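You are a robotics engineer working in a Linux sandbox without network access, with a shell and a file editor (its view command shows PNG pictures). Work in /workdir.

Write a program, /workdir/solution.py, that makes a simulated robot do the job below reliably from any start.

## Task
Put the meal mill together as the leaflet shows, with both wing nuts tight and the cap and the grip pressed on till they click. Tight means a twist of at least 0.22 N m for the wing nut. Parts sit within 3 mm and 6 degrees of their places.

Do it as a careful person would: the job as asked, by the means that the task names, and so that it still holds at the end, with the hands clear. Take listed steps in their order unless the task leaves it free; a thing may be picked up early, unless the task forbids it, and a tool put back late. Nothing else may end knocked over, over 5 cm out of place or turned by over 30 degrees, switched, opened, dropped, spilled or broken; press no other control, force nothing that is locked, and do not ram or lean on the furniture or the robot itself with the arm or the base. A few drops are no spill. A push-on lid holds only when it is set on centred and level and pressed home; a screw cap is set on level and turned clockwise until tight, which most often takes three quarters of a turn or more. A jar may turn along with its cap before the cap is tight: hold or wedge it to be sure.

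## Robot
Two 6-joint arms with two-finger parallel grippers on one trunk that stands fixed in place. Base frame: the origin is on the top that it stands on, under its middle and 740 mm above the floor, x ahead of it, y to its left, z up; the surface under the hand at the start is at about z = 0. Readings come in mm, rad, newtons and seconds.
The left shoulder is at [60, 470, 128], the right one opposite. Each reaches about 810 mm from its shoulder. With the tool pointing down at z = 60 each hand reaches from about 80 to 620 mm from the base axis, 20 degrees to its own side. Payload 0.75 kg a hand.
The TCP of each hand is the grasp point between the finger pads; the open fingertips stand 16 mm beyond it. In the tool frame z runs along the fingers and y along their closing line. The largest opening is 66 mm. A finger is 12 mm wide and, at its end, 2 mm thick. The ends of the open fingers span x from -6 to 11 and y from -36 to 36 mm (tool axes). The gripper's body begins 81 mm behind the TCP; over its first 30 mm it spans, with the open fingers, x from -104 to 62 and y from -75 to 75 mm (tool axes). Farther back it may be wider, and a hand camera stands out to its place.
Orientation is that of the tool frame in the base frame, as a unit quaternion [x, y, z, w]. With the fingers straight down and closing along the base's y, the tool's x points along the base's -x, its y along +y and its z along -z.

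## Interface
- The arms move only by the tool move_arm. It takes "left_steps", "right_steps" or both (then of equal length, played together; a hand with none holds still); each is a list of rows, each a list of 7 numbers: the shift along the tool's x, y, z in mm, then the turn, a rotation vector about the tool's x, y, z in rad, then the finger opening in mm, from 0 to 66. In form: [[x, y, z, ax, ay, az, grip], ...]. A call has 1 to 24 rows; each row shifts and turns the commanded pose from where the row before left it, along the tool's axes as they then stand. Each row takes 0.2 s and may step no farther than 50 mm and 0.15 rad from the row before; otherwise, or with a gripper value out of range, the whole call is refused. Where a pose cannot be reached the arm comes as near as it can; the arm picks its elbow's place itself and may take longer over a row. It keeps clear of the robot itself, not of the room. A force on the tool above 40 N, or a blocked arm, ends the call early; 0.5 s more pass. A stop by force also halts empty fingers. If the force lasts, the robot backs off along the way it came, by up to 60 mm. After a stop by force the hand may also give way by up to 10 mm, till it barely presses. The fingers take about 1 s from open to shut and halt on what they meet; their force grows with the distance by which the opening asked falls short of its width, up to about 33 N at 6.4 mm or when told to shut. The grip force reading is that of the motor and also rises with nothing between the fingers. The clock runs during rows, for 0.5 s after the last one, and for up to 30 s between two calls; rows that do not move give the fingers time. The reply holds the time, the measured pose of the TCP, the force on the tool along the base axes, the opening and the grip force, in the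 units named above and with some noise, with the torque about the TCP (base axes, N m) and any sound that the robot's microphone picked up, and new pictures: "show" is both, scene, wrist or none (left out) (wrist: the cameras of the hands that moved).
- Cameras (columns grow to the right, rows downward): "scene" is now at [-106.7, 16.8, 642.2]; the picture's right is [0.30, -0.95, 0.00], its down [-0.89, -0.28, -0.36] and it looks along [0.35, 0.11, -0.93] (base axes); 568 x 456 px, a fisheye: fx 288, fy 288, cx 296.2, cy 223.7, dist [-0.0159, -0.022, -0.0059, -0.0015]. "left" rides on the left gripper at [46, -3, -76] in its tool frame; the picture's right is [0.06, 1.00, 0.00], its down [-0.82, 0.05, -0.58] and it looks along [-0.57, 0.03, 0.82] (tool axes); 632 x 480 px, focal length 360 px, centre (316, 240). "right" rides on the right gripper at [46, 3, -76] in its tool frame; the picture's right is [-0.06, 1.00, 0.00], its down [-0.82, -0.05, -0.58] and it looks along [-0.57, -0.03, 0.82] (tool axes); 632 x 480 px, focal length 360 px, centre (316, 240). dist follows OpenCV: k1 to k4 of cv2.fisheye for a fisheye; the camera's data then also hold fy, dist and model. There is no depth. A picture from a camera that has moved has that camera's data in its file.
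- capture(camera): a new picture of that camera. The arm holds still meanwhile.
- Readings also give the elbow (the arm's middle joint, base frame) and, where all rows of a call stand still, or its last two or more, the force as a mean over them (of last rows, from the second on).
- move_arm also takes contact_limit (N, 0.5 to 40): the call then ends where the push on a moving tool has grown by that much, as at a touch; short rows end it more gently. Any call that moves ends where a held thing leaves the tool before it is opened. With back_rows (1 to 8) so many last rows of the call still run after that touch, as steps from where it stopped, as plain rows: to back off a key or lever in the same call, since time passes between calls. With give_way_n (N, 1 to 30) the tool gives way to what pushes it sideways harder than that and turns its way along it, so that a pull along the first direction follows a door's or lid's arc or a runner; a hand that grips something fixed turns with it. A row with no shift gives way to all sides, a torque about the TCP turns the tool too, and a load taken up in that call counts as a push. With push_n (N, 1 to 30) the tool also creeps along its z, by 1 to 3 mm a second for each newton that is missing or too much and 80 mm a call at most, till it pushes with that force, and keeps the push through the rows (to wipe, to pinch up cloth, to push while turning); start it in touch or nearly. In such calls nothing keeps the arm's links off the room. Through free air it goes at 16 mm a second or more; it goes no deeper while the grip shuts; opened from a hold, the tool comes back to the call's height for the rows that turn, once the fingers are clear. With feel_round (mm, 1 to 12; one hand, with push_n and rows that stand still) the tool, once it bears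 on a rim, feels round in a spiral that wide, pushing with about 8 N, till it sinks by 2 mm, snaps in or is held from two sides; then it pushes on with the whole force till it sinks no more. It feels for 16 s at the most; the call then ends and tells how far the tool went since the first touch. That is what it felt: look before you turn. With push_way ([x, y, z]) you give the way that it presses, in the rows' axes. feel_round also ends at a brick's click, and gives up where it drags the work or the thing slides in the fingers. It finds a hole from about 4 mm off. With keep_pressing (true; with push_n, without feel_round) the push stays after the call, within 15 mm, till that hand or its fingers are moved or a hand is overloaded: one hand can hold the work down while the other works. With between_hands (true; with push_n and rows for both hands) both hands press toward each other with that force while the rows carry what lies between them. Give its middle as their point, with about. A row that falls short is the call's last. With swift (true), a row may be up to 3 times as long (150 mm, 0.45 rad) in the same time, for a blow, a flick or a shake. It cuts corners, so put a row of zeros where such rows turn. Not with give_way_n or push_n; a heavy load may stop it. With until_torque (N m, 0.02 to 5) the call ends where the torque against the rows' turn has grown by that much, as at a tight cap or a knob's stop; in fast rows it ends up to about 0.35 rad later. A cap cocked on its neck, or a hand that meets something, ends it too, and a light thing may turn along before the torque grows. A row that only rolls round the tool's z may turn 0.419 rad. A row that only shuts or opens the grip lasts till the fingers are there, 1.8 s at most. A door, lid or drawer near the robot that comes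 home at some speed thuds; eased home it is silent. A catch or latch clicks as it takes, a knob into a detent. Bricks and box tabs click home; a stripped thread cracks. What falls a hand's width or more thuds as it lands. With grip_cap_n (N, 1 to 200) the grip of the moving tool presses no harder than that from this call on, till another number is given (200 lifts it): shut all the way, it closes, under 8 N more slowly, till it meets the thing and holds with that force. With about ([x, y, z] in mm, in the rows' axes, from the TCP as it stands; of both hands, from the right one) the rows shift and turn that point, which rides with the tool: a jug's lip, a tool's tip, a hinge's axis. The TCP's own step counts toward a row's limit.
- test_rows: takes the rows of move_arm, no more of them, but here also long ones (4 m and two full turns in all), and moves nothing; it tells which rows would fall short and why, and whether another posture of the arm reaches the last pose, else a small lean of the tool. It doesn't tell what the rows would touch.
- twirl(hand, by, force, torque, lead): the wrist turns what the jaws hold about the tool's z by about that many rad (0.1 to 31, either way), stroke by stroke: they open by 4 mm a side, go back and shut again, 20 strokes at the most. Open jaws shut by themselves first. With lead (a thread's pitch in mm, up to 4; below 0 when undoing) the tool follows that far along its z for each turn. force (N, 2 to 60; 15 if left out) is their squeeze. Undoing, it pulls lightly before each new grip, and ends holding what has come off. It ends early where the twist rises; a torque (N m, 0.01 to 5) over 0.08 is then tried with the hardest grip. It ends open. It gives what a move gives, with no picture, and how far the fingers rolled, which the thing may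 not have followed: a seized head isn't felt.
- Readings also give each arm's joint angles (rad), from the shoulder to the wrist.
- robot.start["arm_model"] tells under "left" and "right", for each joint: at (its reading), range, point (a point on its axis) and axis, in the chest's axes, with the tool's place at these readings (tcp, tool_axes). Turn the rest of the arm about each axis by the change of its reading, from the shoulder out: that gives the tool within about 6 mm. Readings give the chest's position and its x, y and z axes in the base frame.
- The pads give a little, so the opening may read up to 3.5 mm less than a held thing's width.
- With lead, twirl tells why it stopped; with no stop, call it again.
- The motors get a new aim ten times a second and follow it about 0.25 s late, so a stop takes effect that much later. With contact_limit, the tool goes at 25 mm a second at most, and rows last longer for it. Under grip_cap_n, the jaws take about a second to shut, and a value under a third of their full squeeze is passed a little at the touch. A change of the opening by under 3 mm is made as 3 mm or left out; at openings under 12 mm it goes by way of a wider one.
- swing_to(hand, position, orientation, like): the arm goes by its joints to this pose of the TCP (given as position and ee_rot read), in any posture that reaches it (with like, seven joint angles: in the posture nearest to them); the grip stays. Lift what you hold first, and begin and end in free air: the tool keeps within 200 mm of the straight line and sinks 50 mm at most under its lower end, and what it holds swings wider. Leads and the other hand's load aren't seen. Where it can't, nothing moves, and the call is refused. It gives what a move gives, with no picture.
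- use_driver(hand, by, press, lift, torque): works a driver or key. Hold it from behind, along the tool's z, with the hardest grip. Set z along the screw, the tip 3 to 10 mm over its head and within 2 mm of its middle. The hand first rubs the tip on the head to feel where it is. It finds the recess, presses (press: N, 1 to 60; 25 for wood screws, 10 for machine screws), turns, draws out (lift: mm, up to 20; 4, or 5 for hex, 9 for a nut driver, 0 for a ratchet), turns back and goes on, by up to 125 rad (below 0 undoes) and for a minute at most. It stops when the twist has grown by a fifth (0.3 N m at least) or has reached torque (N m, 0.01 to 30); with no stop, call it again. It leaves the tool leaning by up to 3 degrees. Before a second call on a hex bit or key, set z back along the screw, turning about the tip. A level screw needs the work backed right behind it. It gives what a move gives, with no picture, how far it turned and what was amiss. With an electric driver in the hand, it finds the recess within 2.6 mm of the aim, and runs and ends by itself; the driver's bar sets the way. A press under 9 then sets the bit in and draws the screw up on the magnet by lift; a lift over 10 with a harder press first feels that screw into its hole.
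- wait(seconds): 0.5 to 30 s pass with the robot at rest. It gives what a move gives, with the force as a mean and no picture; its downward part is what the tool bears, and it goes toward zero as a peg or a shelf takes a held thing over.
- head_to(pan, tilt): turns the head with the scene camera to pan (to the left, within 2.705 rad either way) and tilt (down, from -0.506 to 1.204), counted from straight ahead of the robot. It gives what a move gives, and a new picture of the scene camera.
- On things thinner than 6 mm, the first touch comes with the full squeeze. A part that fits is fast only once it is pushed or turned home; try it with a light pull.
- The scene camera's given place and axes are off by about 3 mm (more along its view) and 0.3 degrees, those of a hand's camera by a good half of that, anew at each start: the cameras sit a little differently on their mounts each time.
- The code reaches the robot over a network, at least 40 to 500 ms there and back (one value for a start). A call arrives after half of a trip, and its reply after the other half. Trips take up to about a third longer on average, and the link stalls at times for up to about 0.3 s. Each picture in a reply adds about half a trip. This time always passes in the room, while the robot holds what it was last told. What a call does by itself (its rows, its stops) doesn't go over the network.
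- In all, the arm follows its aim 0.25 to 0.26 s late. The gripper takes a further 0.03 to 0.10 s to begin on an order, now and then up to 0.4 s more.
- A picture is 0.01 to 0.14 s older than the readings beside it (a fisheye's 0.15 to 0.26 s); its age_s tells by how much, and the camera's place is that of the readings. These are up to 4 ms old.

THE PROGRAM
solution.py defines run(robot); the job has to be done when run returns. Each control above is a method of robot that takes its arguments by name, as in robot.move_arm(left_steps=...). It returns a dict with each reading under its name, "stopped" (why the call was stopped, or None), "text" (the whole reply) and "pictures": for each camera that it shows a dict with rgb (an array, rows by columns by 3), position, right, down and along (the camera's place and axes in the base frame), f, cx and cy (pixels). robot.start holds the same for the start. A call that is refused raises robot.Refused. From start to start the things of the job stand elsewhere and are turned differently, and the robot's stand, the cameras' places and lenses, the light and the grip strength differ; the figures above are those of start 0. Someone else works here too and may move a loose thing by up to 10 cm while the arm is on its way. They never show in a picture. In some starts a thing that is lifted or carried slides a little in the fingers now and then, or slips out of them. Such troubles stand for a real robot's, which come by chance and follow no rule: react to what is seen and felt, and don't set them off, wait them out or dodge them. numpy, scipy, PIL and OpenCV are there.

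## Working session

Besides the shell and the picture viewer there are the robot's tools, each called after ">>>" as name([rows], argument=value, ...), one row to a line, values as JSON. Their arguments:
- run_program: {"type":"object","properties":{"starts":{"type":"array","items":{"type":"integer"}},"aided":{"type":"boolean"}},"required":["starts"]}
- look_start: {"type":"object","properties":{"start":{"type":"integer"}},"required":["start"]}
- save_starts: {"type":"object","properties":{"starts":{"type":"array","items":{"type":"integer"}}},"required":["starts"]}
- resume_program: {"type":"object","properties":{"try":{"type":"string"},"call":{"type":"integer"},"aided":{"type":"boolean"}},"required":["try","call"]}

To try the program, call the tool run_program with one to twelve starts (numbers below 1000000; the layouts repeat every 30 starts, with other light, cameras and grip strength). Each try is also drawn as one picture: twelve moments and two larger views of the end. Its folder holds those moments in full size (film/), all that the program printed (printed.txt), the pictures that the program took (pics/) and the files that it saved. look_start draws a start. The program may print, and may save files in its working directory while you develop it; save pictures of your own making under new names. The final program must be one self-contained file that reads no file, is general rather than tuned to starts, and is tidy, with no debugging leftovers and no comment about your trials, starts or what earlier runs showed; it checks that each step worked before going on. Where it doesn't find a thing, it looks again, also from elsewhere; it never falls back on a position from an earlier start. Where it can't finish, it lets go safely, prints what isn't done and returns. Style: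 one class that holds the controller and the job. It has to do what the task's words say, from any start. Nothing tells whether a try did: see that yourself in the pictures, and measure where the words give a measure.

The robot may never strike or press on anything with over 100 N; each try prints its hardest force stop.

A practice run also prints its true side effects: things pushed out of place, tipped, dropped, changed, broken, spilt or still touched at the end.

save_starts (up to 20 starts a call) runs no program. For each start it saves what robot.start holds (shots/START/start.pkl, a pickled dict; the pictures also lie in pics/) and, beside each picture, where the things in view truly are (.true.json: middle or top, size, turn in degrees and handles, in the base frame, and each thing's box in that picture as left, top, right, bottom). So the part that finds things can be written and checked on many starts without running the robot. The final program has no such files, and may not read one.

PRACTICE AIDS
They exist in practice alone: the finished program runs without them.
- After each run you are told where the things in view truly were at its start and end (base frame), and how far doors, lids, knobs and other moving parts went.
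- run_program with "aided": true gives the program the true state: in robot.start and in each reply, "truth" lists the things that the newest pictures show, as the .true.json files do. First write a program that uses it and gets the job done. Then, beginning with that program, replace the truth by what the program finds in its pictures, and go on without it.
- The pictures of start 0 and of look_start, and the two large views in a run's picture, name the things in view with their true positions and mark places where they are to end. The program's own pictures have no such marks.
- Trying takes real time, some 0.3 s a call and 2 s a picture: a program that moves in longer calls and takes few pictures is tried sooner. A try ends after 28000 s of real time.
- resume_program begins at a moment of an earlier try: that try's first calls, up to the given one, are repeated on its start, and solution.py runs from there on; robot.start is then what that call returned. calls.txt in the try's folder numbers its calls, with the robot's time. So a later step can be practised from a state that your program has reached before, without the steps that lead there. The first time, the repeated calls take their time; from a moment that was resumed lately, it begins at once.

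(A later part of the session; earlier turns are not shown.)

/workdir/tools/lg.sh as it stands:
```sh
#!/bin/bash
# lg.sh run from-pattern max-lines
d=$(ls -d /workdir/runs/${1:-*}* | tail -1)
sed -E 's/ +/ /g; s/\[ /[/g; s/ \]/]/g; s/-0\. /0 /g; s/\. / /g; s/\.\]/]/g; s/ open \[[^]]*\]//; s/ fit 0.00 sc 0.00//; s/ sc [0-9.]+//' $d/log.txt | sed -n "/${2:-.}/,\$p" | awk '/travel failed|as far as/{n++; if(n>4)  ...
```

>>> run_program(starts=[0,1,2], aided=true)

```text
start 0: the program ran to its end; ended at 1539 s after 576 calls; force stops 0; side effects: none; picture: runs/028_start0/film.png
truly, at the start (base frame, mm): meal pan middle [182.0, -166.0, 17.0], turned -11.0 degrees; mill shaft middle [110.0, 101.0, 104.0], turned -65.0 degrees; cone burr middle [290.0, -228.0, 17.0], turned 63.0 degrees; ring burr middle [52.0, -144.0, 14.0], turned -121.0 degrees; feed worm middle [246.0, -434.0, 16.0], turned 166.0 degrees; hopper middle [395.0, 190.0, 33.0], turned -90.0 degrees; spacer middle [325.0, 68.0, 10.0], turned 69.0 degrees; spacer middle [267.0, 361.0, 22.0], turned 140.0 degrees; bridge middle [547.0, -212.0, 17.0], turned -71.0 degrees; bush middle [209.0, 371.0, 23.0], turned -16.0 degrees; setting ring middle [350.0, -308.0, 7.0], turned -178.0 degrees; crank middle [522.0, -38.0, 23.0], turned 129.0 degrees; wing nut middle [158.0, 282.0, 8.0], turned -94.0 degrees; wing nut middle [356.0, 435.0, 8.0], turned 10.0 degrees; crank grip middle [335.0, 342.0, 15.0], turned -82.0 degrees; shaft cap middle [152.0, -295.0, 10.0], turned 66.0 degrees
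truly, at the end (base frame, mm): meal pan middle [321.0, -29.0, 25.0], turned -90.0 degrees; mill shaft middle [344.0, -27.0, 150.0], turned -105.0 degrees; cone burr middle [321.0, -39.0, 112.0], turned -179.0 degrees; ring burr middle [52.0, -144.0, 14.0], turned -121.0 degrees; feed worm middle [328.0, -40.0, 145.0], turned -48.0 degrees; hopper middle [395.0, 190.0, 33.0], turned -90.0 degrees; spacer middle [325.0, 68.0, 10.0], turned 69.0 degrees; spacer middle [267.0, 361.0, 22.0], turned 140.0 degrees; bridge middle [547.0, -212.0, 17.0], turned -71.0 degrees; bush middle [209.0, 371.0, 23.0], turned -16.0 degrees; setting ring middle [350.0, -308.0, 7.0], turned -178.0 degrees; crank middle [522.0, -38.0, 23.0], turned 129.0 degrees; wing nut middle [158.0, 282.0, 8.0], turned -94.0 degrees; wing nut middle [356.0, 435.0, 8.0], turned 10.0 degrees; crank grip middle [335.0, 342.0, 15.0], turned -82.0 degrees; shaft cap middle [152.0, -295.0, 10.0], turned 66.0 degrees
the cone burr has slipped out of the right hand

start 1: the program ran to its end; ended at 1340 s after 528 calls; force stops 3, the hardest at 44 N; side effects: none; picture: runs/028_start1/film.png
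truly, at the start (base frame, mm): meal pan middle [342.0, -71.0, 17.0], turned -130.0 degrees; mill shaft middle [283.0, 270.0, 104.0], turned -93.0 degrees; cone burr middle [222.0, -114.0, 17.0], turned -14.0 degrees; ring burr middle [179.0, -284.0, 14.0], turned 22.0 degrees; feed worm middle [82.0, -4.0, 16.0], turned 54.0 degrees; hopper middle [395.0, 290.0, 33.0], turned -90.0 degrees; spacer middle [170.0, 330.0, 10.0], turned -174.0 degrees; bridge middle [486.0, -116.0, 17.0], turned -107.0 degrees; bush middle [229.0, 495.0, 11.0], turned 125.0 degrees; setting ring middle [267.0, -203.0, 7.0], turned 20.0 degrees; crank middle [517.0, 127.0, 23.0], turned 13.0 degrees; wing nut middle [425.0, 453.0, 8.0], turned 120.0 degrees; wing nut middle [203.0, 157.0, 8.0], turned 18.0 degrees; crank grip middle [245.0, 544.0, 15.0], turned 21.0 degrees; shaft cap middle [183.0, 83.0, 10.0], turned 90.0 degrees; peg board middle [255.0, 400.0, 10.0], turned -90.0 degrees
truly, at the end (base frame, mm): meal pan middle [322.0, 69.0, 25.0], turned -90.0 degrees; mill shaft middle [336.0, 74.0, 150.0], turned 17.0 degrees; cone burr middle [357.0, 53.0, 111.0], turned 31.0 degrees; ring burr middle [179.0, -284.0, 14.0], turned 22.0 degrees; feed worm middle [82.0, -4.0, 16.0], turned 54.0 degrees; hopper middle [395.0, 290.0, 33.0], turned -90.0 degrees; spacer middle [170.0, 330.0, 10.0], turned -174.0 degrees; spacer middle [359.0, 534.0, 10.0], turned 99.0 degrees; bridge middle [486.0, -116.0, 17.0], turned -107.0 degrees; bush middle [229.0, 495.0, 11.0], turned 125.0 degrees; setting ring middle [267.0, -203.0, 7.0], turned 20.0 degrees; crank middle [517.0, 127.0, 23.0], turned 13.0 degrees; wing nut middle [425.0, 453.0, 8.0], turned 120.0 degrees; wing nut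 middle [203.0, 157.0, 8.0], turned 18.0 degrees; crank grip middle [245.0, 544.0, 15.0], turned 21.0 degrees; shaft cap middle [181.0, -32.0, 10.0], turned -177.0 degrees
the cone burr has slipped out of the left hand
the cone burr has slipped out of the left hand

start 2: the program ran to its end; ended at 856 s after 333 calls; force stops 0; side effects: none; picture: runs/028_start2/film.png
truly, at the start (base frame, mm): meal pan middle [374.0, -295.0, 17.0], turned 5.0 degrees; mill shaft middle [153.0, 100.0, 104.0], turned -91.0 degrees; cone burr middle [289.0, -160.0, 17.0], turned 64.0 degrees; ring burr middle [281.0, -493.0, 14.0], turned -116.0 degrees; feed worm middle [178.0, -109.0, 16.0], turned -47.0 degrees; hopper middle [381.0, 141.0, 33.0], turned 96.0 degrees; spacer middle [156.0, 371.0, 10.0], turned 125.0 degrees; spacer middle [148.0, -46.0, 10.0], turned 133.0 degrees; bridge middle [460.0, -250.0, 17.0], turned -90.0 degrees; bush middle [483.0, 75.0, 11.0], turned 11.0 degrees; setting ring middle [526.0, -74.0, 7.0], turned 142.0 degrees; crank middle [520.0, -275.0, 23.0], turned 87.0 degrees; wing nut middle [243.0, -10.0, 8.0], turned 158.0 degrees; wing nut middle [446.0, 353.0, 8.0], turned 113.0 degrees; crank grip middle [375.0, 278.0, 15.0], turned 19.0 degrees; shaft cap middle [279.0, -353.0, 10.0], turned 19.0 degrees
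truly, at the end (base frame, mm): meal pan middle [321.0, -31.0, 25.0], turned -90.0 degrees; mill shaft middle [148.0, 100.0, 104.0], turned -90.0 degrees; cone burr middle [293.0, -160.0, 17.0], turned 70.0 degrees; ring burr middle [281.0, -493.0, 14.0], turned -116.0 degrees; feed worm middle [178.0, -109.0, 16.0], turned -47.0 degrees; hopper middle [381.0, 141.0, 33.0], turned 96.0 degrees; spacer middle [156.0, 371.0, 10.0], turned 125.0 degrees; spacer middle [457.0, -450.0, 10.0], turned 79.0 degrees; bridge middle [460.0, -250.0, 17.0], turned -90.0 degrees; bush middle [483.0, 75.0, 11.0], turned 11.0 degrees; setting ring middle [526.0, -74.0, 7.0], turned 142.0 degrees; crank middle [520.0, -275.0, 23.0], turned 87.0 degrees; wing nut middle [254.0, 33.0, 8.0], turned -163.0 degrees; wing nut middle [446.0, 353.0, 8.0], turned 113.0 degrees; crank grip middle [375.0, 278.0, 15.0], turned 19.0 degrees; shaft cap middle [279.0, -353.0, 10.0], turned 19.0 degrees
the cone burr has slipped out of the right hand
```

```bash
cd /workdir; tools/lg.sh 028_start0 . 120
```

```text
misfit 18 [0.52 0.35 0.38 0.21 0.21 0.24] views 28
FOUND bad ['spacer off 298 tilt 0/0', 'bush off 13 tilt 0/0 sc 0.59'] missing []
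CHECKPOINT found call 73 real 210 (robot 159) clock 210
 misplaced []
CHECKPOINT 0 call 73 real 210 (robot 159) clock 210
STAGE 0 pan
 75 inspect pan d=[-0.3 -1.1 -0.3] r=[0 0 0.3] fit 0.61 [75]
 plan pan right pitch -15 final True moves 1 drop 0 to [0 0 0] 1.8s
 79 pre-grasp d=[-0.5 0 -0.7] r=[0 0.1 -0.2] fit 0.49 [79]
 81 grasp d=[-0.4 -0.2 -0.1] r=[0.2 -0.1 -0] 
 84 in hand d=[0.4 0.5 -0.5] r=[0.7 -0.4 -0.4] fit 0.55 [84]
 90 sighted d=[-6 1.2 -1.8] r=[-0.9 -0.1 0.6] fit 0.54 [90]
 93 settled 0.56 d=[-1.1 0.2 0.2] r=[0 0 -0.3] fit 0.54 
 94 sighted d=[-0.8 0.4 0.9] r=[-0.2 -1.3 -0.1] fit 0.52 [94]
 95 settled 0.55 d=[-0.1 -0.3 0.5] r=[0.1 -0.1 -0] fit 0.52 
 96 sighted d=[0 -0.3 0.6] r=[0.2 -0.2 -0] fit 0.55 [96]
 98 gate 88 short -0.2 d=[8.2 0.4 -0.3] r=[0.2 0.2 -0.1] fit 0.55 
 107 seat short 2.5 d=[0.5 -0.8 0] r=[0.2 0.3 -0] fit 0.55 
 110 let go d=[0.9 0.4 -4.1] r=[-0.2 -0.3 -0.4] fit 0.92 [110]
 TRUE meal pan [321 -29 25] y-90 t0 ; mill shaft [110 101 104] y-65 t0
CHECKPOINT 1 call 110 real 322 (robot 258) clock 320
STAGE 1 shaft
 115 inspect shaft d=[-0.6 -2 0] r=[0 -0.1 78.3] fit 0.66 [115]
 plan shaft right pitch -12 final True moves 1 drop 0 to [0 0 0] 0.1s
 121 pre-grasp d=[1.2 3.9 -1.6] r=[0 0 0.1] fit 0.14 [121]
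 127 inspect shaft d=[0.5 0.2 0.1] r=[0 -0.1 96.7] fit 0.64 [127]
 plan shaft right pitch 24 final True moves 1 drop 0 to [0 0 0] 0.1s
 133 pre-grasp d=[1.3 2.9 0.7] r=[0 0 0.3] fit 0.55 [133]
 136 grasp d=[-0.3 -0.1 0.2] r=[-0.1 -0.2 0.2] 
 139 in hand d=[-0.6 0 -2.4] r=[-0.2 0.1 -3.6] fit 0.70 [139]
 145 sighted d=[0.7 -1.5 2.1] r=[-0.5 0.2 -2.4] fit 0.62 [144, 145]
 150 settled 1.18 d=[0.8 -1 2.2] r=[0 -0.1 0.1] fit 0.62 
 152 sighted d=[1.6 -0.8 1.6] r=[0 -0.1 0.2] fit 0.62 [151, 152]
 157 settled 0.75 d=[-0.5 0.4 -0.3] r=[0 0 0.2] fit 0.62 
 159 sighted d=[0.1 -0.2 -1.5] r=[-0.2 -0.2 0.9] fit 0.60 [158, 159]
 161 gate 22 short -0.3 d=[1.5 -0.5 -8.3] r=[0.1 -0.3 0] fit 0.60 
 163 seat short 0.7 d=[1.4 -0.1 -2.3] r=[0.2 -0.3 -0.1] fit 0.60 
 167 let go d=[-0.1 -0.4 0] r=[-0.1 0 0.9] fit 0.77 [166, 167]
 TRUE mill shaft [340 -30 150] y-89 t0
CHECKPOINT 2 call 167 real 453 (robot 378) clock 464
STAGE 2 cone burr
 173 inspect cone burr d=[0.1 -1.1 -1.1] r=[0.3 0.4 4.5] fit 0.57 [170, 173]
 plan cone burr right pitch -50 final True moves 1 drop 3 to [0 0 0] 0.9s
 176 pre-grasp d=[0.7 0.1 -1.1] r=[0 0 0.5] fit 0.68 [176]
 179 grasp d=[0.7 0.7 0.7] r=[0.4 0 0] 
 182 in hand d=[0.1 0 -0.3] r=[-0.1 0.5 0.7] fit 0.68 [182]
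 188 sighted d=[-1 3.8 0.9] r=[-0.5 0.7 -0.1] fit 0.60 [187, 188]
 193 settled 1.14 d=[1.1 0.1 1.3] r=[0 0.1 -0] fit 0.60 
 195 sighted d=[2.1 4.2 -1.4] r=[-1.6 -2.4 -0.5] fit 0.63 [194, 195]
 200 settled 0.58 d=[0.5 -0.3 -0.2] r=[0.1 -0.1 -0.1] fit 0.63 
 202 sighted d=[1.3 2.2 0.3] r=[-0.4 0.1 0.2] fit 0.61 [201, 202]
 203 settled 0.56 d=[-0.5 -0.2 -0.3] r=[-0.2 -0.1 0.2] fit 0.61 
 205 gate 168 short 5.8 d=[1.8 0.2 -2.1] r=[0.5 -0.6 -0] fit 0.61 
 208 sighted d=[1.4 1.6 2.1] r=[-0.1 -0.9 0.8] fit 0.61 [207, 208]
 210 settled 0.43 d=[-0.3 0.3 -0.4] r=[0 -0.1 -0.1] fit 0.61 
 212 sighted d=[1.7 2.4 -0.5] r=[-0.6 0.5 0.3] fit 0.61 [211, 212]
 217 settled 0.69 d=[0.4 -0.7 0.4] r=[-0.2 0 -0] fit 0.61 
 219 sighted d=[0.6 -1.1 0.7] r=[-0.2 0.1 -0.1] fit 0.61 [218, 219]
 223 settled 0.49 d=[0.3 -0.1 1] r=[0 -0.1 0.1] fit 0.61 
 225 gate 168 short 5.7 d=[3.4 0.9 -1.9] r=[0.8 -1.2 -0.2] fit 0.61 
 228 sighted d=[3.4 1.8 -1.6] r=[-0.1 -1.1 -0.4] fit 0.63 [227, 228]
 233 settled 0.84 d=[0.6 -0.7 0.2] r=[-0.1 0 -0] fit 0.63 
 235 sighted d=[1.5 0.1 3.8] r=[-0.5 -0.4 -0.3] fit 0.68 [234, 235]
 236 settled 0.48 d=[0.3 0.4 -0] r=[-0.1 0 0.3] fit 0.68 
 238 sighted d=[0.4 0.6 0] r=[-0.1 -0.4 0.1] fit 0.66 [237, 238]
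 240 gate 168 short 7.6 d=[1.2 0.2 0.1] r=[1.1 -0.8 -0.4] fit 0.66 
 243 sighted d=[1.6 -0.6 4.2] r=[1.1 -0.8 -1.3] fit 0.62 [242, 243]
 248 settled 0.40 d=[0.2 0.1 0.4] r=[0 0.3 0.1] fit 0.62 
 250 sighted d=[0.7 0.4 -0] r=[-0.3 0.3 0.3] fit 0.66 [249, 250]
 254 settled 0.24 d=[0.1 -0.1 0.4] r=[0.3 -0.1 0.1] fit 0.66 
 256 sighted d=[1.1 1.5 -3.4] r=[0.2 -1.1 0.1] fit 0.59 [255, 256]
 259 settled 0.48 d=[0.3 -0.4 0.5] r=[-0.1 0 -0.2] fit 0.59 
 261 gate 168 short 3.6 d=[2.2 0.8 -3.7] r=[0.4 -0.6 -0.1] fit 0.59 
 TRUE mill shaft [340 -30 150] y-89 t0 ; cone burr [334 -33 288] y90 t5
 269 set down d=[-0.2 -0.3 -0.4] r=[0 -0.1 0.1] fit 0.66 [267]
 277 inspect cone burr d=[-3 -3.2 1.9] r=[-8.6 -1.2 -90.2] fit 0.35 [274, 277]
 plan cone burr right pitch 62 final True moves 1 drop 7 to [0 0 0] 1.8s
 281 pre-grasp d=[0.8 -0.1 -0.4] r=[0 0 -0] fit 0.40 [281]
 285 grasp d=[0.8 1.1 0.1] r=[0 -0.1 -0] 
 288 in hand d=[0.1 1.1 -4.4] r=[6.2 -0.9 8.5] fit 0.60 [288]
 295 sighted d=[5.9 -0.7 3.2] r=[-0.3 2.4 -16.1] fit 0.61 [294, 295]
 296 settled 0.48 d=[0.4 -0.4 -0] r=[0.1 -0.5 0.1] fit 0.61 
 298 sighted d=[-0.5 1 -0.2] r=[-2.5 3.6 -0.4] fit 0.61 [297, 298]
 299 settled 0.50 d=[-0.3 -0.1 1] r=[0 -0.1 0.2] fit 0.61 
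 301 sighted d=[-0.8 -1 1] r=[0.4 0 -0.4] fit 0.64 [300, 301]
 305 settled 0.44 d=[0.3 -0.6 0.1] r=[-0.2 -0.1 -0.3] fit 0.64 
 307 gate 168 short 2.8 d=[1.1 1.1 -4.3] r=[0.3 -0.4 -0.1] fit 0.64 
 309 gate 138 short 28.6 d=[0.1 -1.3 21.3] r=[0.4 -0.4 0.2] fit 0.64 
 312 sighted d=[-5.6 -10.6 21.3] r=[-10.8 13.9 -3.9] fit 0.41 [311, 312]
 [317 move_arm] stopped in row 4 (right hand): the held thing left the tool; the commanded pose is now the measured one heard: thud
 321 let go d=[-4.2 0 1.3] r=[0 2.3 -0] fit 0.25 [320, 321]
 TRUE mill shaft [337 -32 150] y-96 t2
 SEARCH cone burr False
 got [('cone burr', array([395., 190., 17]), 0.45)] missing []
 338 inspect cone burr d=[21.3 2.2 11.3] r=[36.2 66.1 -24.5] fit 0.39 [335, 338]
 plan cone burr NONE 0.3s
 343 inspect cone burr d=[-8 4.1 0] r=[-0.2 0.6 65.8] fit 0.38 [340, 343]
 plan cone burr NONE 0.3s
 347 inspect cone burr d=[-1.2 -10.8 1.1] r=[-11 1 -87.6] fit 0.38 [345, 347]
 plan cone burr NONE 0.3s
 352 inspect cone burr NO cone burr d=[0 0 -0] r=[0 0 -0] fit 0.38 [349, 352]
 SEARCH cone burr False
 got [] missing ['cone burr']
 SEARCH cone burr True
 got [('cone burr', array([241., -91., 17]), 0.48)] missing []
 402 inspect cone burr d=[0.6 -0.2 -2.1] r=[9.6 8.9 1.1] fit 0.74 [399, 402]
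 plan cone burr right pitch 62 final True moves 1 drop 7 to [0 0 0] 0.5s
 407 pre-grasp d=[-0.7 -0.3 -0.2] r=[0 0 0.4] fit 0.63 [407]
 409 grasp d=[0 -0.3 1] r=[-0.1 0 0] 
 412 in hand d=[0.8 0 0.6] r=[7.8 2.7 0.9] fit 0.62 [412]
 419 sighted d=[3.3 1 4.4] r=[-0.4 -1.9 0.1] fit 0.63 [418, 419]
 423 settled 0.56 d=[0.2 0.3 1.1] r=[0 0.1 -0] fit 0.63 
 425 sighted d=[0.4 0 1.2] r=[0.4 0.4 -7.4] fit 0.60 [424, 425]
 427 settled 0.47 d=[-0.1 0.6 0.5] r=[0.1 0.1 0.3] fit 0.60 
 429 sighted d=[-0.1 1.5 0.4] r=[-0.1 0 1.1] fit 0.62 [428, 429]
 430 settled 0.57 d=[0.2 -0.6 0.3] r=[-0.1 -0.2 0] fit 0.62 
 432 gate 168 short -1.8 d=[1.6 0.4 -8.1] r=[-0.1 0.1 -0.3] fit 0.62 
 436 gate 138 short -0.9 d=[0.6 1 -7.5] r=[-0.1 0.1 -0.3] fit 0.62 
 444 gate 68 short 2.0 d=[-2.6 4.6 -5.4] r=[-0.1 -0.1 0.4] fit 0.62 
 446 seat short 42.3 d=[-9.5 0.5 48.9] r=[0.4 -0.2 0.5] fit 0.62 
the cone burr has slipped out of the right hand
```

```bash
cd /workdir; tools/lg.sh 028_start2 . 90
```

```text
misfit 18 [0.37 0.4 0.31 0.16 0.17 0.22] views 27
FOUND bad ['cone burr off 2 tilt 180/0'] missing []
CHECKPOINT found call 72 real 202 (robot 144) clock 189
 misplaced ['cone burr', 'spacer', 'wing nut']
 75 inspect spacer d=[0.3 -0.5 -0] r=[0 0 -0.3] fit 0.61 [75]
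 plan spacer right pitch 0 final False moves 1 drop 0 to [461 -451 0] 0.2s
 78 pre-grasp d=[0.5 0.1 -0.7] r=[0 0 -0] fit 0.55 [78]
 80 grasp d=[-0.7 -0.6 0.2] r=[-0.1 -0.1 0.1] 
 83 in hand d=[-0.1 0.5 -2.8] r=[-0.3 0 -0.1] fit 0.77 [83]
 88 set down d=[-2.5 0.4 -1] r=[0.1 0.5 -0.3] fit 0.78 [86]
 misplaced ['cone burr', 'wing nut']
 93 inspect wing nut d=[-0.3 -0.3 -0] r=[0 0 1.2] fit 0.72 [93]
 plan wing nut left pitch -72 final False moves 1 drop 0 to [473 269 8] 0.6s
 99 pre-grasp d=[0.7 0.2 -0.3] r=[0 0 -0.2] fit 0.80 [99]
 101 grasp d=[0.2 0.9 -1.1] r=[0.2 0.1 -0.1] 
 misplaced ['cone burr', 'wing nut']
 112 inspect cone burr d=[0.8 2.5 -33.9] r=[-153.3 80.4 -1.7] fit 0.36 [109, 112]
 plan cone burr right pitch 0 final False moves 1 drop 0 to [221 -251 0] 0.3s
 115 pre-grasp d=[-0.3 -1.6 -0.9] r=[0 0 -0.5] fit 0.38 [115]
 117 grasp d=[-0.2 0.5 1] r=[-0.1 0 0.4] 
 [119 move_arm] stopped in row 6 (right hand): the held thing left the tool; the commanded pose is now the measured one 
 misplaced ['wing nut']
 123 inspect wing nut d=[12.9 14.4 0.4] r=[0 0 57.7] fit 0.73 [123]
 plan wing nut right pitch 45 final False moves 1 drop 0 to [92 -205 8] 0.5s
 127 pre-grasp d=[-0.2 0.2 0.5] r=[0 0 1.9] fit 0.39 [127]
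 129 grasp d=[1 0.9 1.7] r=[0.3 0 -0.1] 
 misplaced ['wing nut']
 137 inspect wing nut d=[-0.7 5.3 -0.5] r=[0 0 -1.3] fit 0.55 [137]
 plan wing nut left pitch 45 final False moves 1 drop 0 to [101 -80 8] 0.5s
 141 pre-grasp d=[-1.3 -1.7 1.1] r=[0 0 -0.2] fit 0.47 [141]
 143 grasp d=[-0.4 -0.8 0.6] r=[-0.3 -0.1 -0.1] 
 misplaced ['wing nut']
 151 inspect wing nut d=[-3.4 7.5 -1.3] r=[4.3 -14.8 -25.7] fit 0.59 [148, 151]
 plan wing nut right pitch -60 final False moves 1 drop 0 to [221 -120 8] 0.5s
 157 pre-grasp d=[-0.8 -0.2 -0.2] r=[0 0 -0.7] fit 0.69 [157]
 161 grasp d=[0.8 0.1 -0.8] r=[-0.1 -0.2 0.1] 
 misplaced ['wing nut']
 169 inspect wing nut d=[-9.3 13.9 0.4] r=[6.6 14.5 -53.1] fit 0.61 [169]
 plan wing nut right pitch -72 final False moves 1 drop 0 to [211 -251 8] 0.5s
 175 pre-grasp d=[-0.7 0.3 -0.6] r=[0 0 -2] fit 0.49 [175]
 177 grasp d=[0.3 -1.2 -0.2] r=[0 0 -0.2] 
 misplaced []
CHECKPOINT 0 call 180 real 414 (robot 345) clock 460
STAGE 0 pan
 183 inspect pan d=[-1.2 0.3 -0.6] r=[-0.1 -0.1 0.4] fit 0.70 [183]
 plan pan right pitch -15 final True moves 1 drop 0 to [0 0 0] 0.2s
 186 pre-grasp d=[-0.2 0.4 -0.6] r=[0.1 -0.1 -0.5] fit 0.48 [186]
 188 grasp d=[-0.4 -0.2 1.2] r=[0.1 0.1 0.1] 
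 191 in hand d=[0.3 0.7 -0.2] r=[0.8 -0.6 -0.2] fit 0.54 [191]
 197 sighted d=[-3.7 0.8 -1.8] r=[0.2 1.8 0.1] fit 0.63 [197]
 199 settled 0.37 d=[0.6 0.2 -0.3] r=[0 0.3 -0.1] fit 0.63 
 200 sighted d=[0.6 0.3 -0.6] r=[-0.7 0.2 0.3] fit 0.56 [200]
 202 gate 88 short 0.6 d=[7.4 -1.1 -3] r=[0.1 0.1 -0.2] fit 0.56 
 211 seat short 1.9 d=[1.1 -1.3 -1.9] r=[0 0.1 0.1] fit 0.56 
 214 let go d=[-0.7 -1.5 2.4] r=[-0.7 -2.5 0.1] fit 0.91 [214]
 TRUE meal pan [321 -31 25] y-90 t0 ; mill shaft [153 100 104] y-91 t0
CHECKPOINT 1 call 214 real 480 (robot 401) clock 524
STAGE 1 shaft
 218 inspect shaft d=[-1.6 -1 -0.1] r=[0.1 0 85.6] fit 0.56 [218]
 plan shaft right pitch -12 final True moves 1 drop 0 to [0 0 0] 0.1s
 223 pre-grasp d=[-0.2 2 -0.6] r=[0 0 0.2] fit 0.22 [223]
 228 inspect shaft NO shaft d=[0 0 -0] r=[0 0 -0] fit 0.22 [228]
 SEARCH shaft False
 got [('shaft', array([347., 63., 7]), 0.22)] missing []
 242 inspect shaft NO shaft d=[0 0 0] r=[0 0 -0] fit 0.30 [239, 242]
 SEARCH shaft True
 got [('shaft', array([496., 355., 7]), 0.31)] missing []
 283 inspect shaft NO shaft d=[0 0 0] r=[0 0 -0] fit 0.41 [281, 283]
 SEARCH shaft False
 got [('shaft', array([495., 426., 7]), 0.26)] missing []
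 293 inspect shaft NO shaft d=[0 0 0] r=[0 0 -0] fit 0.24 [291, 293]
 SEARCH shaft True
 got [('shaft', array([495., 182., 7]), 0.25)] missing []
 332 inspect shaft NO shaft d=[0 0 0] r=[0 0 -0] fit 0.31 [329, 332]
FAILED 1 shaft
CHECKPOINT end call 333 real 760 (robot 638) clock 856
the cone burr has slipped out of the right hand
```

```bash
cd /workdir; cat src/c_see.py
```

```text
# -------------------------------------------------------------------------- pictures


def camera_pose(picture):
    pose = shift(*picture['position'])
    pose[:3, :3] = Rotation.from_matrix(np.c_[picture['right'], picture['down'], picture['along']]).as_matrix()
    return pose


def project(view, points):
    """The pixels of points that are given in the camera's frame."""
    if view.dist is None:
        return points[..., :2] / points[..., 2:] * view.focal + view.centre
    angle = np.arctan2(norm(points[..., :2], axis=-1, keepdims=True), points[..., 2:])
    radius = angle * np.polyval([*view.dist[::-1], 1], angle**2)
    return unit(points[..., :2]) * radius * view.focal + view.centre


def pixels_of(view, points):
    return project(view, placed(inv(view.pose), points))


def ground(view, pixels, z=0.0):
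    """Where the rays through some pixels meet the level z."""
    flat = (np.asarray(pixels, float) - view.centre) / view.focal
    if view.dist is not None:
        angle = radius = norm(flat, axis=-1, keepdims=True)
        for _ in range(8):
            angle = np.minimum(radius / np.polyval([*view.dist[::-1], 1], angle**2), 1.5)
        flat = unit(flat) * np.tan(angle)
    rays = np.concatenate([flat, np.ones_like(flat[..., :1])], -1) @ view.pose[:3, :3].T
    return view.pose[:3, 3] + rays * (z - view.pose[2, 3]) / np.minimum(rays[..., 2:], -1e-6)


def in_picture(view, pixels, border=4):
    size = np.array(view.image.shape[1::-1])
    return ((pixels >= border) & (pixels < size - border - 1)).all(-1)


def facing(mesh, pose):
    """The triangles that face the camera, of a mesh posed in the camera's frame."""
    triangles = placed(pose, mesh.corners)[mesh.triangles]
    a, b, c = triangles.transpose(1, 0, 2)
    return triangles[((np.cross(b - a, c - a) * a).sum(1) < 0) & (triangles[..., 2].min(1) > 1)]


def hidden(points, triangles):
    """Which points lie behind any of the triangles, both in the camera's frame."""
    out = np.zeros(len(points), bool)
    if not len(points):
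        return out
    spots, flat = points[:, :2] / points[:, 2:], triangles[..., :2] / triangles[..., 2:]
    near = ((flat.max(1) > spots.min(0)) & (flat.min(1) < spots.max(0))).all(1)
    flat, depths = flat[near], triangles[near, :, 2]
    low, high, x, y = flat.min(1), flat.max(1), spots[:, :1], spots[:, 1:]
    i, j = np.nonzero((x > low[:, 0]) & (x < high[:, 0]) & (y > low[:, 1]) & (y < high[:, 1]))
    d = flat[j] - spots[i, None]
    share = d[:, [1, 2, 0], 0] * d[:, [2, 0, 1], 1] - d[:, [1, 2, 0], 1] * d[:, [2, 0, 1], 0]
    share /= share.sum(1, keepdims=True) - 1e-18
    depth = 1 / ((share / depths[j]).sum(1) + 1e-12)
    out[i[(share.min(1) >= 0) & (depth < points[i, 2] - 0.7)]] = True
    return out


def outline(view, mesh, pose, screens=(), spacing=3.0):
    """Points along the edges that a camera sees of a mesh, with their pixels and normals."""
    seen = inv(view.pose) @ pose
    starts, ends = placed(seen, mesh.corners)[mesh.edges.T]
    front = (mesh.normals @ seen[:3, :3].T * starts[:, None]).sum(2) < 0
    shown = (front[:, 0] != front[:, 1]) | (mesh.sharp & front.all(1))
    edge = np.nonzero(shown & (starts[:, 2] > 5) & (ends[:, 2] > 5))[0]
    lengths = norm(project(view, starts[edge]) - project(view, ends[edge]), axis=1).clip(1e-6, 900)
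    marks = np.arange(spacing / 2, lengths.sum(), spacing)
    which = np.searchsorted(lengths.cumsum(), marks)
    edge, share = edge[which], 1 - (lengths.cumsum()[which] - marks) / lengths[which]
    points = starts[edge] + (ends - starts)[edge] * share[:, None]
    bare = ~hidden(points, facing(mesh, seen))
    keep = np.nonzero(bare & in_picture(view, project(view, points)))[0]
    if screens:
        keep = keep[~hidden(points[keep], np.concatenate(screens))]
    edge, share, points = edge[keep], share[keep], points[keep]
    pixels = project(view, points)
    along = unit(project(view, points + 0.1 * unit(ends - starts)[edge]) - pixels)
    return Record(points=placed(inv(seen), points), pixels=pixels, edge=edge, share=share,
                  normals=along[:, ::-1] * (-1, 1), shown=len(keep) / max(1, bare.sum()))


def find_edges(view, line, reach):
    """For each point of an outline the likeliest edge across it, and that edge's weight."""
    steps = np.arange(-reach - 1, reach + 1.01, 0.5)
    across = line.pixels[:, None] + steps[:, None] * line.normals[:, None]
    along = (line.normals[:, ::-1] * (1, -1))[:, None]
    colours = sum(cv2.remap(view.image, (across + k * along).astype(np.float32), None, cv2.INTER_LINEAR,
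                            borderMode=cv2.BORDER_REPLICATE) for k in (-1.5, 0, 1.5)) / 3
    slope = 100 * norm(colours[:, 2:] - colours[:, :-2], axis=2) / (colours[:, 1:-1].mean(2) + 40)
    before, here, after, steps = slope[:, :-2], slope[:, 1:-1], slope[:, 2:], steps[2:-2]
    merit = (here >= before) * (here > after) * np.sqrt(here) * np.exp(-0.5 * (steps / (0.6 * reach)) ** 2)
    best = np.arange(len(merit)), merit.argmax(1)
    curve = np.minimum(before[best] - 2 * here[best] + after[best], -1e-6)
    offset = np.clip(steps[best[1]] + 0.25 * (before[best] - after[best]) / curve, -reach, reach)
    weight = np.clip((here[best] - 2.5) / 8, 0, 1) * (merit[best] > 0)
    return line.pixels + offset[:, None] * line.normals, weight


def loose(item, sigma, pivot=None):
    """Lets refine move a thing or a view: sigma holds for the axes of the frame pivot."""
    pivot = shift(*item.pose[:3, 3]) if pivot is None else pivot
    return Record(item=item, pivot=pivot, rest=inv(pivot) @ item.pose, step=np.zeros(6),
                  sigma=np.maximum(sigma, 1e-6))


def refine(views, things, freedoms, reaches=(6, 4, 3, 2, 2), screens=(), focus=None, search=0):
    """Moves the loose things and views till the things' outlines lie on the pictures' edges.

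    Edges near the point focus count most. With search, each outline is first sought as a
    whole within so many pixels. Each thing is left with its count of outline points and
    the share of them that fit.
    """
    prior = np.concatenate([free.sigma for free in freedoms]) ** -2.0
    for whole, reach in [(True, search)] * (search > 0) + [(False, reach) for reach in reaches]:
        matches = []
        for view in views:
            faces = [(t, facing(t.kind.mesh, inv(view.pose) @ t.pose)) for t in (*things, *screens)]
            for thing in things:
                covers = [f for t, f in faces if t is not thing]
                line = outline(view, thing.kind.mesh, thing.pose, [*view.screens, *covers])
                if whole:
                    offset, score = best_shift(view, thing.kind, thing.pose, reach, covers)
                    matches.append((view, thing, line, line.pixels + offset, np.full(len(line.pixels), score)))
                elif len(line.points):
                    matches.append((view, thing, line, *find_edges(view, line, reach)))
        scale = max(0.5, reach / 4)
        for _ in range(3):
            for thing in things:
                thing.count = thing.hits = 0
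            normal, pull = np.diag(prior), prior * np.concatenate([free.step for free in freedoms])
            for view, thing, line, goal, weight in matches:
                world = placed(thing.pose, line.points)
                miss = ((pixels_of(view, world + np.r_[np.zeros((1, 3)), 0.01 * np.eye(3)][:, None]) - goal)
                        * line.normals).sum(2)
                miss, slope = miss[0], (miss[1:] - miss[0]).T / 0.01
                jacobian = np.zeros((len(miss), len(freedoms), 6))
                for i, free in enumerate(freedoms):
                    if free.item is thing or free.item is view:
                        push = slope @ free.pivot[:3, :3] * (1 if free.item is thing else -1)
                        lever = placed(inv(free.pivot), world) - free.step[:3]
                        jacobian[:, i] = np.c_[push, np.cross(lever, push)]
                jacobian = jacobian.reshape(len(miss), len(prior))
                trust = weight / (1 + (miss / scale) ** 2) ** 2 / (3 * scale**2)
                if focus is not None:
                    trust /= 1 + (norm(world - focus, axis=1) / 60) ** 2
                normal += jacobian.T @ (jacobian * trust[:, None])
                pull += jacobian.T @ (trust * miss)
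                thing.count += len(miss)
                thing.hits += weight[abs(miss) < 0.9].sum()
            for free, change in zip(freedoms, np.linalg.solve(normal, pull).reshape(-1, 6)):
                free.step = free.step - change
                free.item.pose = free.pivot @ nudge(free.step) @ free.rest
    for thing in things:
        thing.fit = thing.hits / max(thing.count, 20)


WAYS_IN = (((6, 4, 3, 2), 0), ((20, 14, 10, 7, 5, 3, 2), 0), ((7, 5, 3, 2), 22))


def improve(views, thing, sigma, pivot, hops, screens=()):
    """Refits a thing from each of some hops away, to get it off edges that are not its own.

    A hop is a step in the frame pivot, or an angle about the thing's own axis.
    """
    first, best = thing.pose, Record(merit=-np.inf)
    for number, hop in enumerate([None] * len(WAYS_IN) + hops):
        if hop is None:
            thing.pose = first
        else:
            thing.pose = pivot @ nudge(hop) @ inv(pivot) @ best.pose if np.ndim(hop) else best.pose @ rz(hop)
        reaches, search = WAYS_IN[number] if hop is None else ((9, 5, 3, 2), 0)
        refine(views, [thing], [loose(thing, sigma, pivot)], reaches, screens, search=search)
        count = count if number else thing.count
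        moved = placed(thing.pose, thing.kind.mesh.corners) - placed(first, thing.kind.mesh.corners)
        merit = 2 * thing.hits / (thing.count + count + 20) - 0.002 * norm(moved, axis=1).mean()
        if merit > best.merit + 0.01:
            best = Record(merit=merit, pose=thing.pose, fit=thing.fit)
    thing.pose, thing.fit = best.pose, best.fit


def hops_for(kind, *steps):
    """Hops both ways along (axis, size) steps, and turns for a kind that is not round."""
    turns = [] if kind.order == ROUND else np.array([13, 8, 4]) / max(kind.radius, 30)
    return [sign * hop for hop in (*(np.eye(6)[axis] * size for axis, size in steps), *turns) for sign in (1, -1)]


def edge_map(image):
    """For each pixel the direction of its edge, as a vector of twice the angle."""
    gx, gy = (cv2.Sobel(image, cv2.CV_32F, *way) / 8 for way in ((1, 0), (0, 1)))
    xx, xy, yy = (gx * gx).sum(2), (gx * gy).sum(2), (gy * gy).sum(2)
    strength = np.clip((100 * np.sqrt(xx + yy) / (image.mean(2) + 40) - 2.5) / 10, 0, 1)
    weight = strength / (np.hypot(xx - yy, 2 * xy) + 1e-6)
    return cv2.GaussianBlur(np.dstack([(xx - yy) * weight, 2 * xy * weight]), (0, 0), 0.8)


def silhouette(view, triangles):
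    """The mask that some triangles, in the camera's frame, cover in the picture."""
    mask = np.zeros(view.image.shape[:2], np.uint8)
    for corners in np.round(project(view, triangles).clip(-2000, 2000) * 16).astype(np.int32):
        cv2.fillConvexPoly(mask, corners, 1, shift=4)
    return mask


def best_shift(view, kind, pose, reach, covers=()):
    """The shift in pixels at which a thing at this pose matches the picture best, and how well.

    The match counts the edges and, for a kind that has a colour, how that fills it.
    """
    line = outline(view, kind.mesh, pose, [*view.screens, *covers], spacing=2.0)
    if len(line.pixels) < 12:
        return np.zeros(2), 0.0
    spots = np.round(line.pixels).astype(int)
    low, size = spots.min(0) - 4, np.ptp(spots, axis=0) + 9
    nx, ny = line.normals.T
    pattern = np.zeros((size[1], size[0], 3), np.float32)
    np.add.at(pattern, tuple((spots - low).T[::-1]), np.c_[nx * nx - ny * ny, 2 * nx * ny, 0 * nx] / len(nx))

    def window(layer, grow):
        return cv2.warpAffine(layer, np.c_[np.eye(2), grow - low], tuple(map(int, size + 2 * grow)))

    layers = np.dstack([window(view.edges, reach), window(view.colours.get(kind.colour, view.clear), reach)])
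    if kind.colour:
        mask, clear = window(silhouette(view, facing(kind.paint, inv(view.pose) @ pose)), 0), window(view.clear, 0)
        inside = cv2.erode(mask, np.ones((3, 3))) * clear
        around = (cv2.dilate(mask, np.ones((7, 7))) - mask) * clear
        pattern[..., 2] = inside / (inside.sum() + 1) - around / (around.sum() + 1)
        pattern /= 2
    scores = cv2.matchTemplate(layers, pattern, cv2.TM_CCORR)
    y, x = np.unravel_index(scores.argmax(), scores.shape)
    return np.array([x - reach, y - reach], float), max(0.0, scores[y, x]) * min(1.0, line.shown / 0.6) ** 0.5


def above(values, limit, softness=0.08):
    return np.clip((values - limit) / softness + 0.5, 0, 1)


def colour_maps(image, clear, table):
    """How well each pixel matches each of the things' colours, judged against the table's."""
    colour = (image + 3) / (table + 3)
    value = colour.max(2)
    coarse = cv2.resize(np.where(clear > 0, value, 1), None, fx=0.1, fy=0.1, interpolation=cv2.INTER_AREA)
    value /= cv2.resize(percentile_filter(coarse, 70, 21).clip(0.6, 1.5), value.shape[::-1])
    green, blue = colour[..., 1] / colour[..., 0], colour[..., 2] / colour[..., 1]
    grey = above(green, 0.87) * above(blue, 0.82)
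    warm = above(green, 0.56) * above(0.9, green)
    maps = {'dark': grey * above(0.62, value, 0.16), 'steel': grey * above(0.86, value, 0.2),
            'gold': above(green, 0.56) * above(0.6, blue, 0.14), 'red': above(0.56, green),
            'wood': warm * above(blue, 0.54) * above(0.84, blue) * above(value, 0.58, 0.2),
            'brown': warm * above(blue, 0.66) * above(0.8, value, 0.2)}
    return {name: (match * clear).astype(np.float32) for name, match in maps.items()}


def scale_at(view, point):
    """Pixels per mm."""
    return view.focal / norm(point - view.pose[:3, 3])


def middle_of(thing):
    return placed(thing.pose, thing.kind.middle)


def match(views, kind, pose, reach=0):
    """How well a thing at this pose suits the views, from 0 to about 1."""
    return np.mean([best_shift(view, kind, pose, reach)[1] for view in views])


def locate(views, thing, starts, reach, sigma, level=True, keep=2):
    """Tries a thing near each of the start poses and leaves it where it suits the views best.

    From a start it may shift by reach mm: on its level, or else across the first view.
    """
    view, kind, trials = views[0], thing.kind, []
    for pose in starts:
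        middle = placed(pose, kind.middle)
        scale = scale_at(view, middle)
        offset, score = best_shift(view, kind, pose, int(reach * scale))
        moved = (ground(view, pixels_of(view, middle) + offset, middle[2]) - middle if level
                 else view.pose[:3, :2] @ offset / scale)
        trials.append((score, shift(*moved) @ pose))
    results, tilts = [], []
    for _, pose in sorted(trials, key=lambda trial: -trial[0]):
        if sum(abs(tilt - pose[2, 2]) < 0.5 for tilt in tilts) >= keep:
            continue
        thing.pose = pose
        tilts.append(pose[2, 2])
        refine(views, [thing], [loose(thing, sigma, shift(*middle_of(thing)))], (6, 4, 3, 2))
        results.append((np.sqrt(match(views, kind, thing.pose) * thing.fit), thing.fit, thing.pose))
    thing.score, thing.fit, thing.pose = max(results, key=lambda result: result[0])
    return thing.score


def resting_poses(kind, x, y, z=0.0, step=20):
    """The ways that a thing can rest with its middle over a spot, in turns of step degrees."""
    poses = []
    for rest in kind.rests:
        span = 360 // kind.order if abs(rest[2, 2]) > 0.9 else 360
        poses += [shift(x, y, z) @ rz(radians(yaw)) @ rest for yaw in range(0, span, step)]
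    return poses


def leaning_poses(thing):
    """A thing's pose, and those in which it leans on something with one side."""
    middle, corners, poses = shift(*middle_of(thing)), thing.kind.mesh.corners, [thing.pose]
    for rise, heading in product((6, 12, 20), radians(np.arange(0, 360, 45))):
        pose = middle @ rz(heading) @ ry(rise / (2 * thing.kind.radius)) @ rz(-heading) @ inv(middle) @ thing.pose
        poses.append(shift(z=-placed(pose, corners)[:, 2].min()) @ pose)
    return poses


CELL = 3.0


def sample(view, layer, points):
    """The values of a layer of the picture at a grid of points; 0 outside of it."""
    seen = placed(inv(view.pose), points)
    return cv2.remap(layer, project(view, seen).astype(np.float32), None, cv2.INTER_LINEAR) * (seen[..., 2] > 1)


def cover(view, thing, level=-1.0):
    """Where a thing, or what it has above a level, shows in a picture, with a small margin."""
    triangles = facing(thing.kind.mesh, inv(view.pose) @ thing.pose)
    triangles = triangles[placed(view.pose, triangles)[..., 2].max(1) > level]
    return cv2.dilate(silhouette(view, triangles), np.ones((7, 7))) > 0


def explain(view, thing):
    """Takes a known thing's edges and its colour out of a picture."""
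    view.edges[cover(view, thing, 10)] = 0
    whole = cover(view, thing)
    for colour in ('dark', 'steel') if thing.kind.colour in ('dark', 'steel') else (thing.kind.colour,):
        view.colours[colour][whole] = 0


def colour_vote(views, colour, points):
    """For a grid of points, the share of the views that show a colour there."""
    total, weights = 0.0, 0.1
    for view in views:
        rays = view.pose[:3, 3] - points
        weight = (unit(rays)[..., 2] - 0.4).clip(0, 1) * (400 / norm(rays, axis=-1)) ** 2
        total = total + weight * sample(view, view.colours[colour] * view.open, points)
        weights = weights + weight * sample(view, view.open, points)
    return (total / weights).astype(np.float32)


def footprint(kind, pose):
    """A pattern of cells around a thing's middle: what it covers from above, less a band around that."""
    half = int(kind.radius / CELL) + 4
    mask = np.zeros((2 * half + 1,) * 2, np.uint8)
    corners = (placed(pose, kind.mesh.corners) - placed(pose, kind.middle))[:, 1::-1] / CELL + half
    for triangle in np.round(corners * 16).astype(np.int32)[kind.mesh.triangles]:
        cv2.fillConvexPoly(mask, triangle, 1, shift=4)
    band = cv2.dilate(mask, np.ones((7, 7))) - cv2.dilate(mask, np.ones((3, 3)))
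    return (mask / mask.sum() - 0.7 * band / band.sum()).astype(np.float32)


def likely_spots(kind, vote, cells, count):
    """The points at which a kind's footprint, as it could rest, suits a colour's vote best."""
    best = np.max([cv2.filter2D(vote, -1, footprint(kind, pose), borderType=cv2.BORDER_CONSTANT)
                   for pose in resting_poses(kind, 0, 0, step=15)], axis=0)
    found = []
    while len(found) < count and best.max() > 0.12:
        at = np.unravel_index(best.argmax(), best.shape)
        found.append(np.append(cells[at], placed(kind.rests[0], kind.middle)[2]))
        best[norm(cells - cells[at], axis=-1) < 12 + kind.radius / 2] = 0
    return found
```

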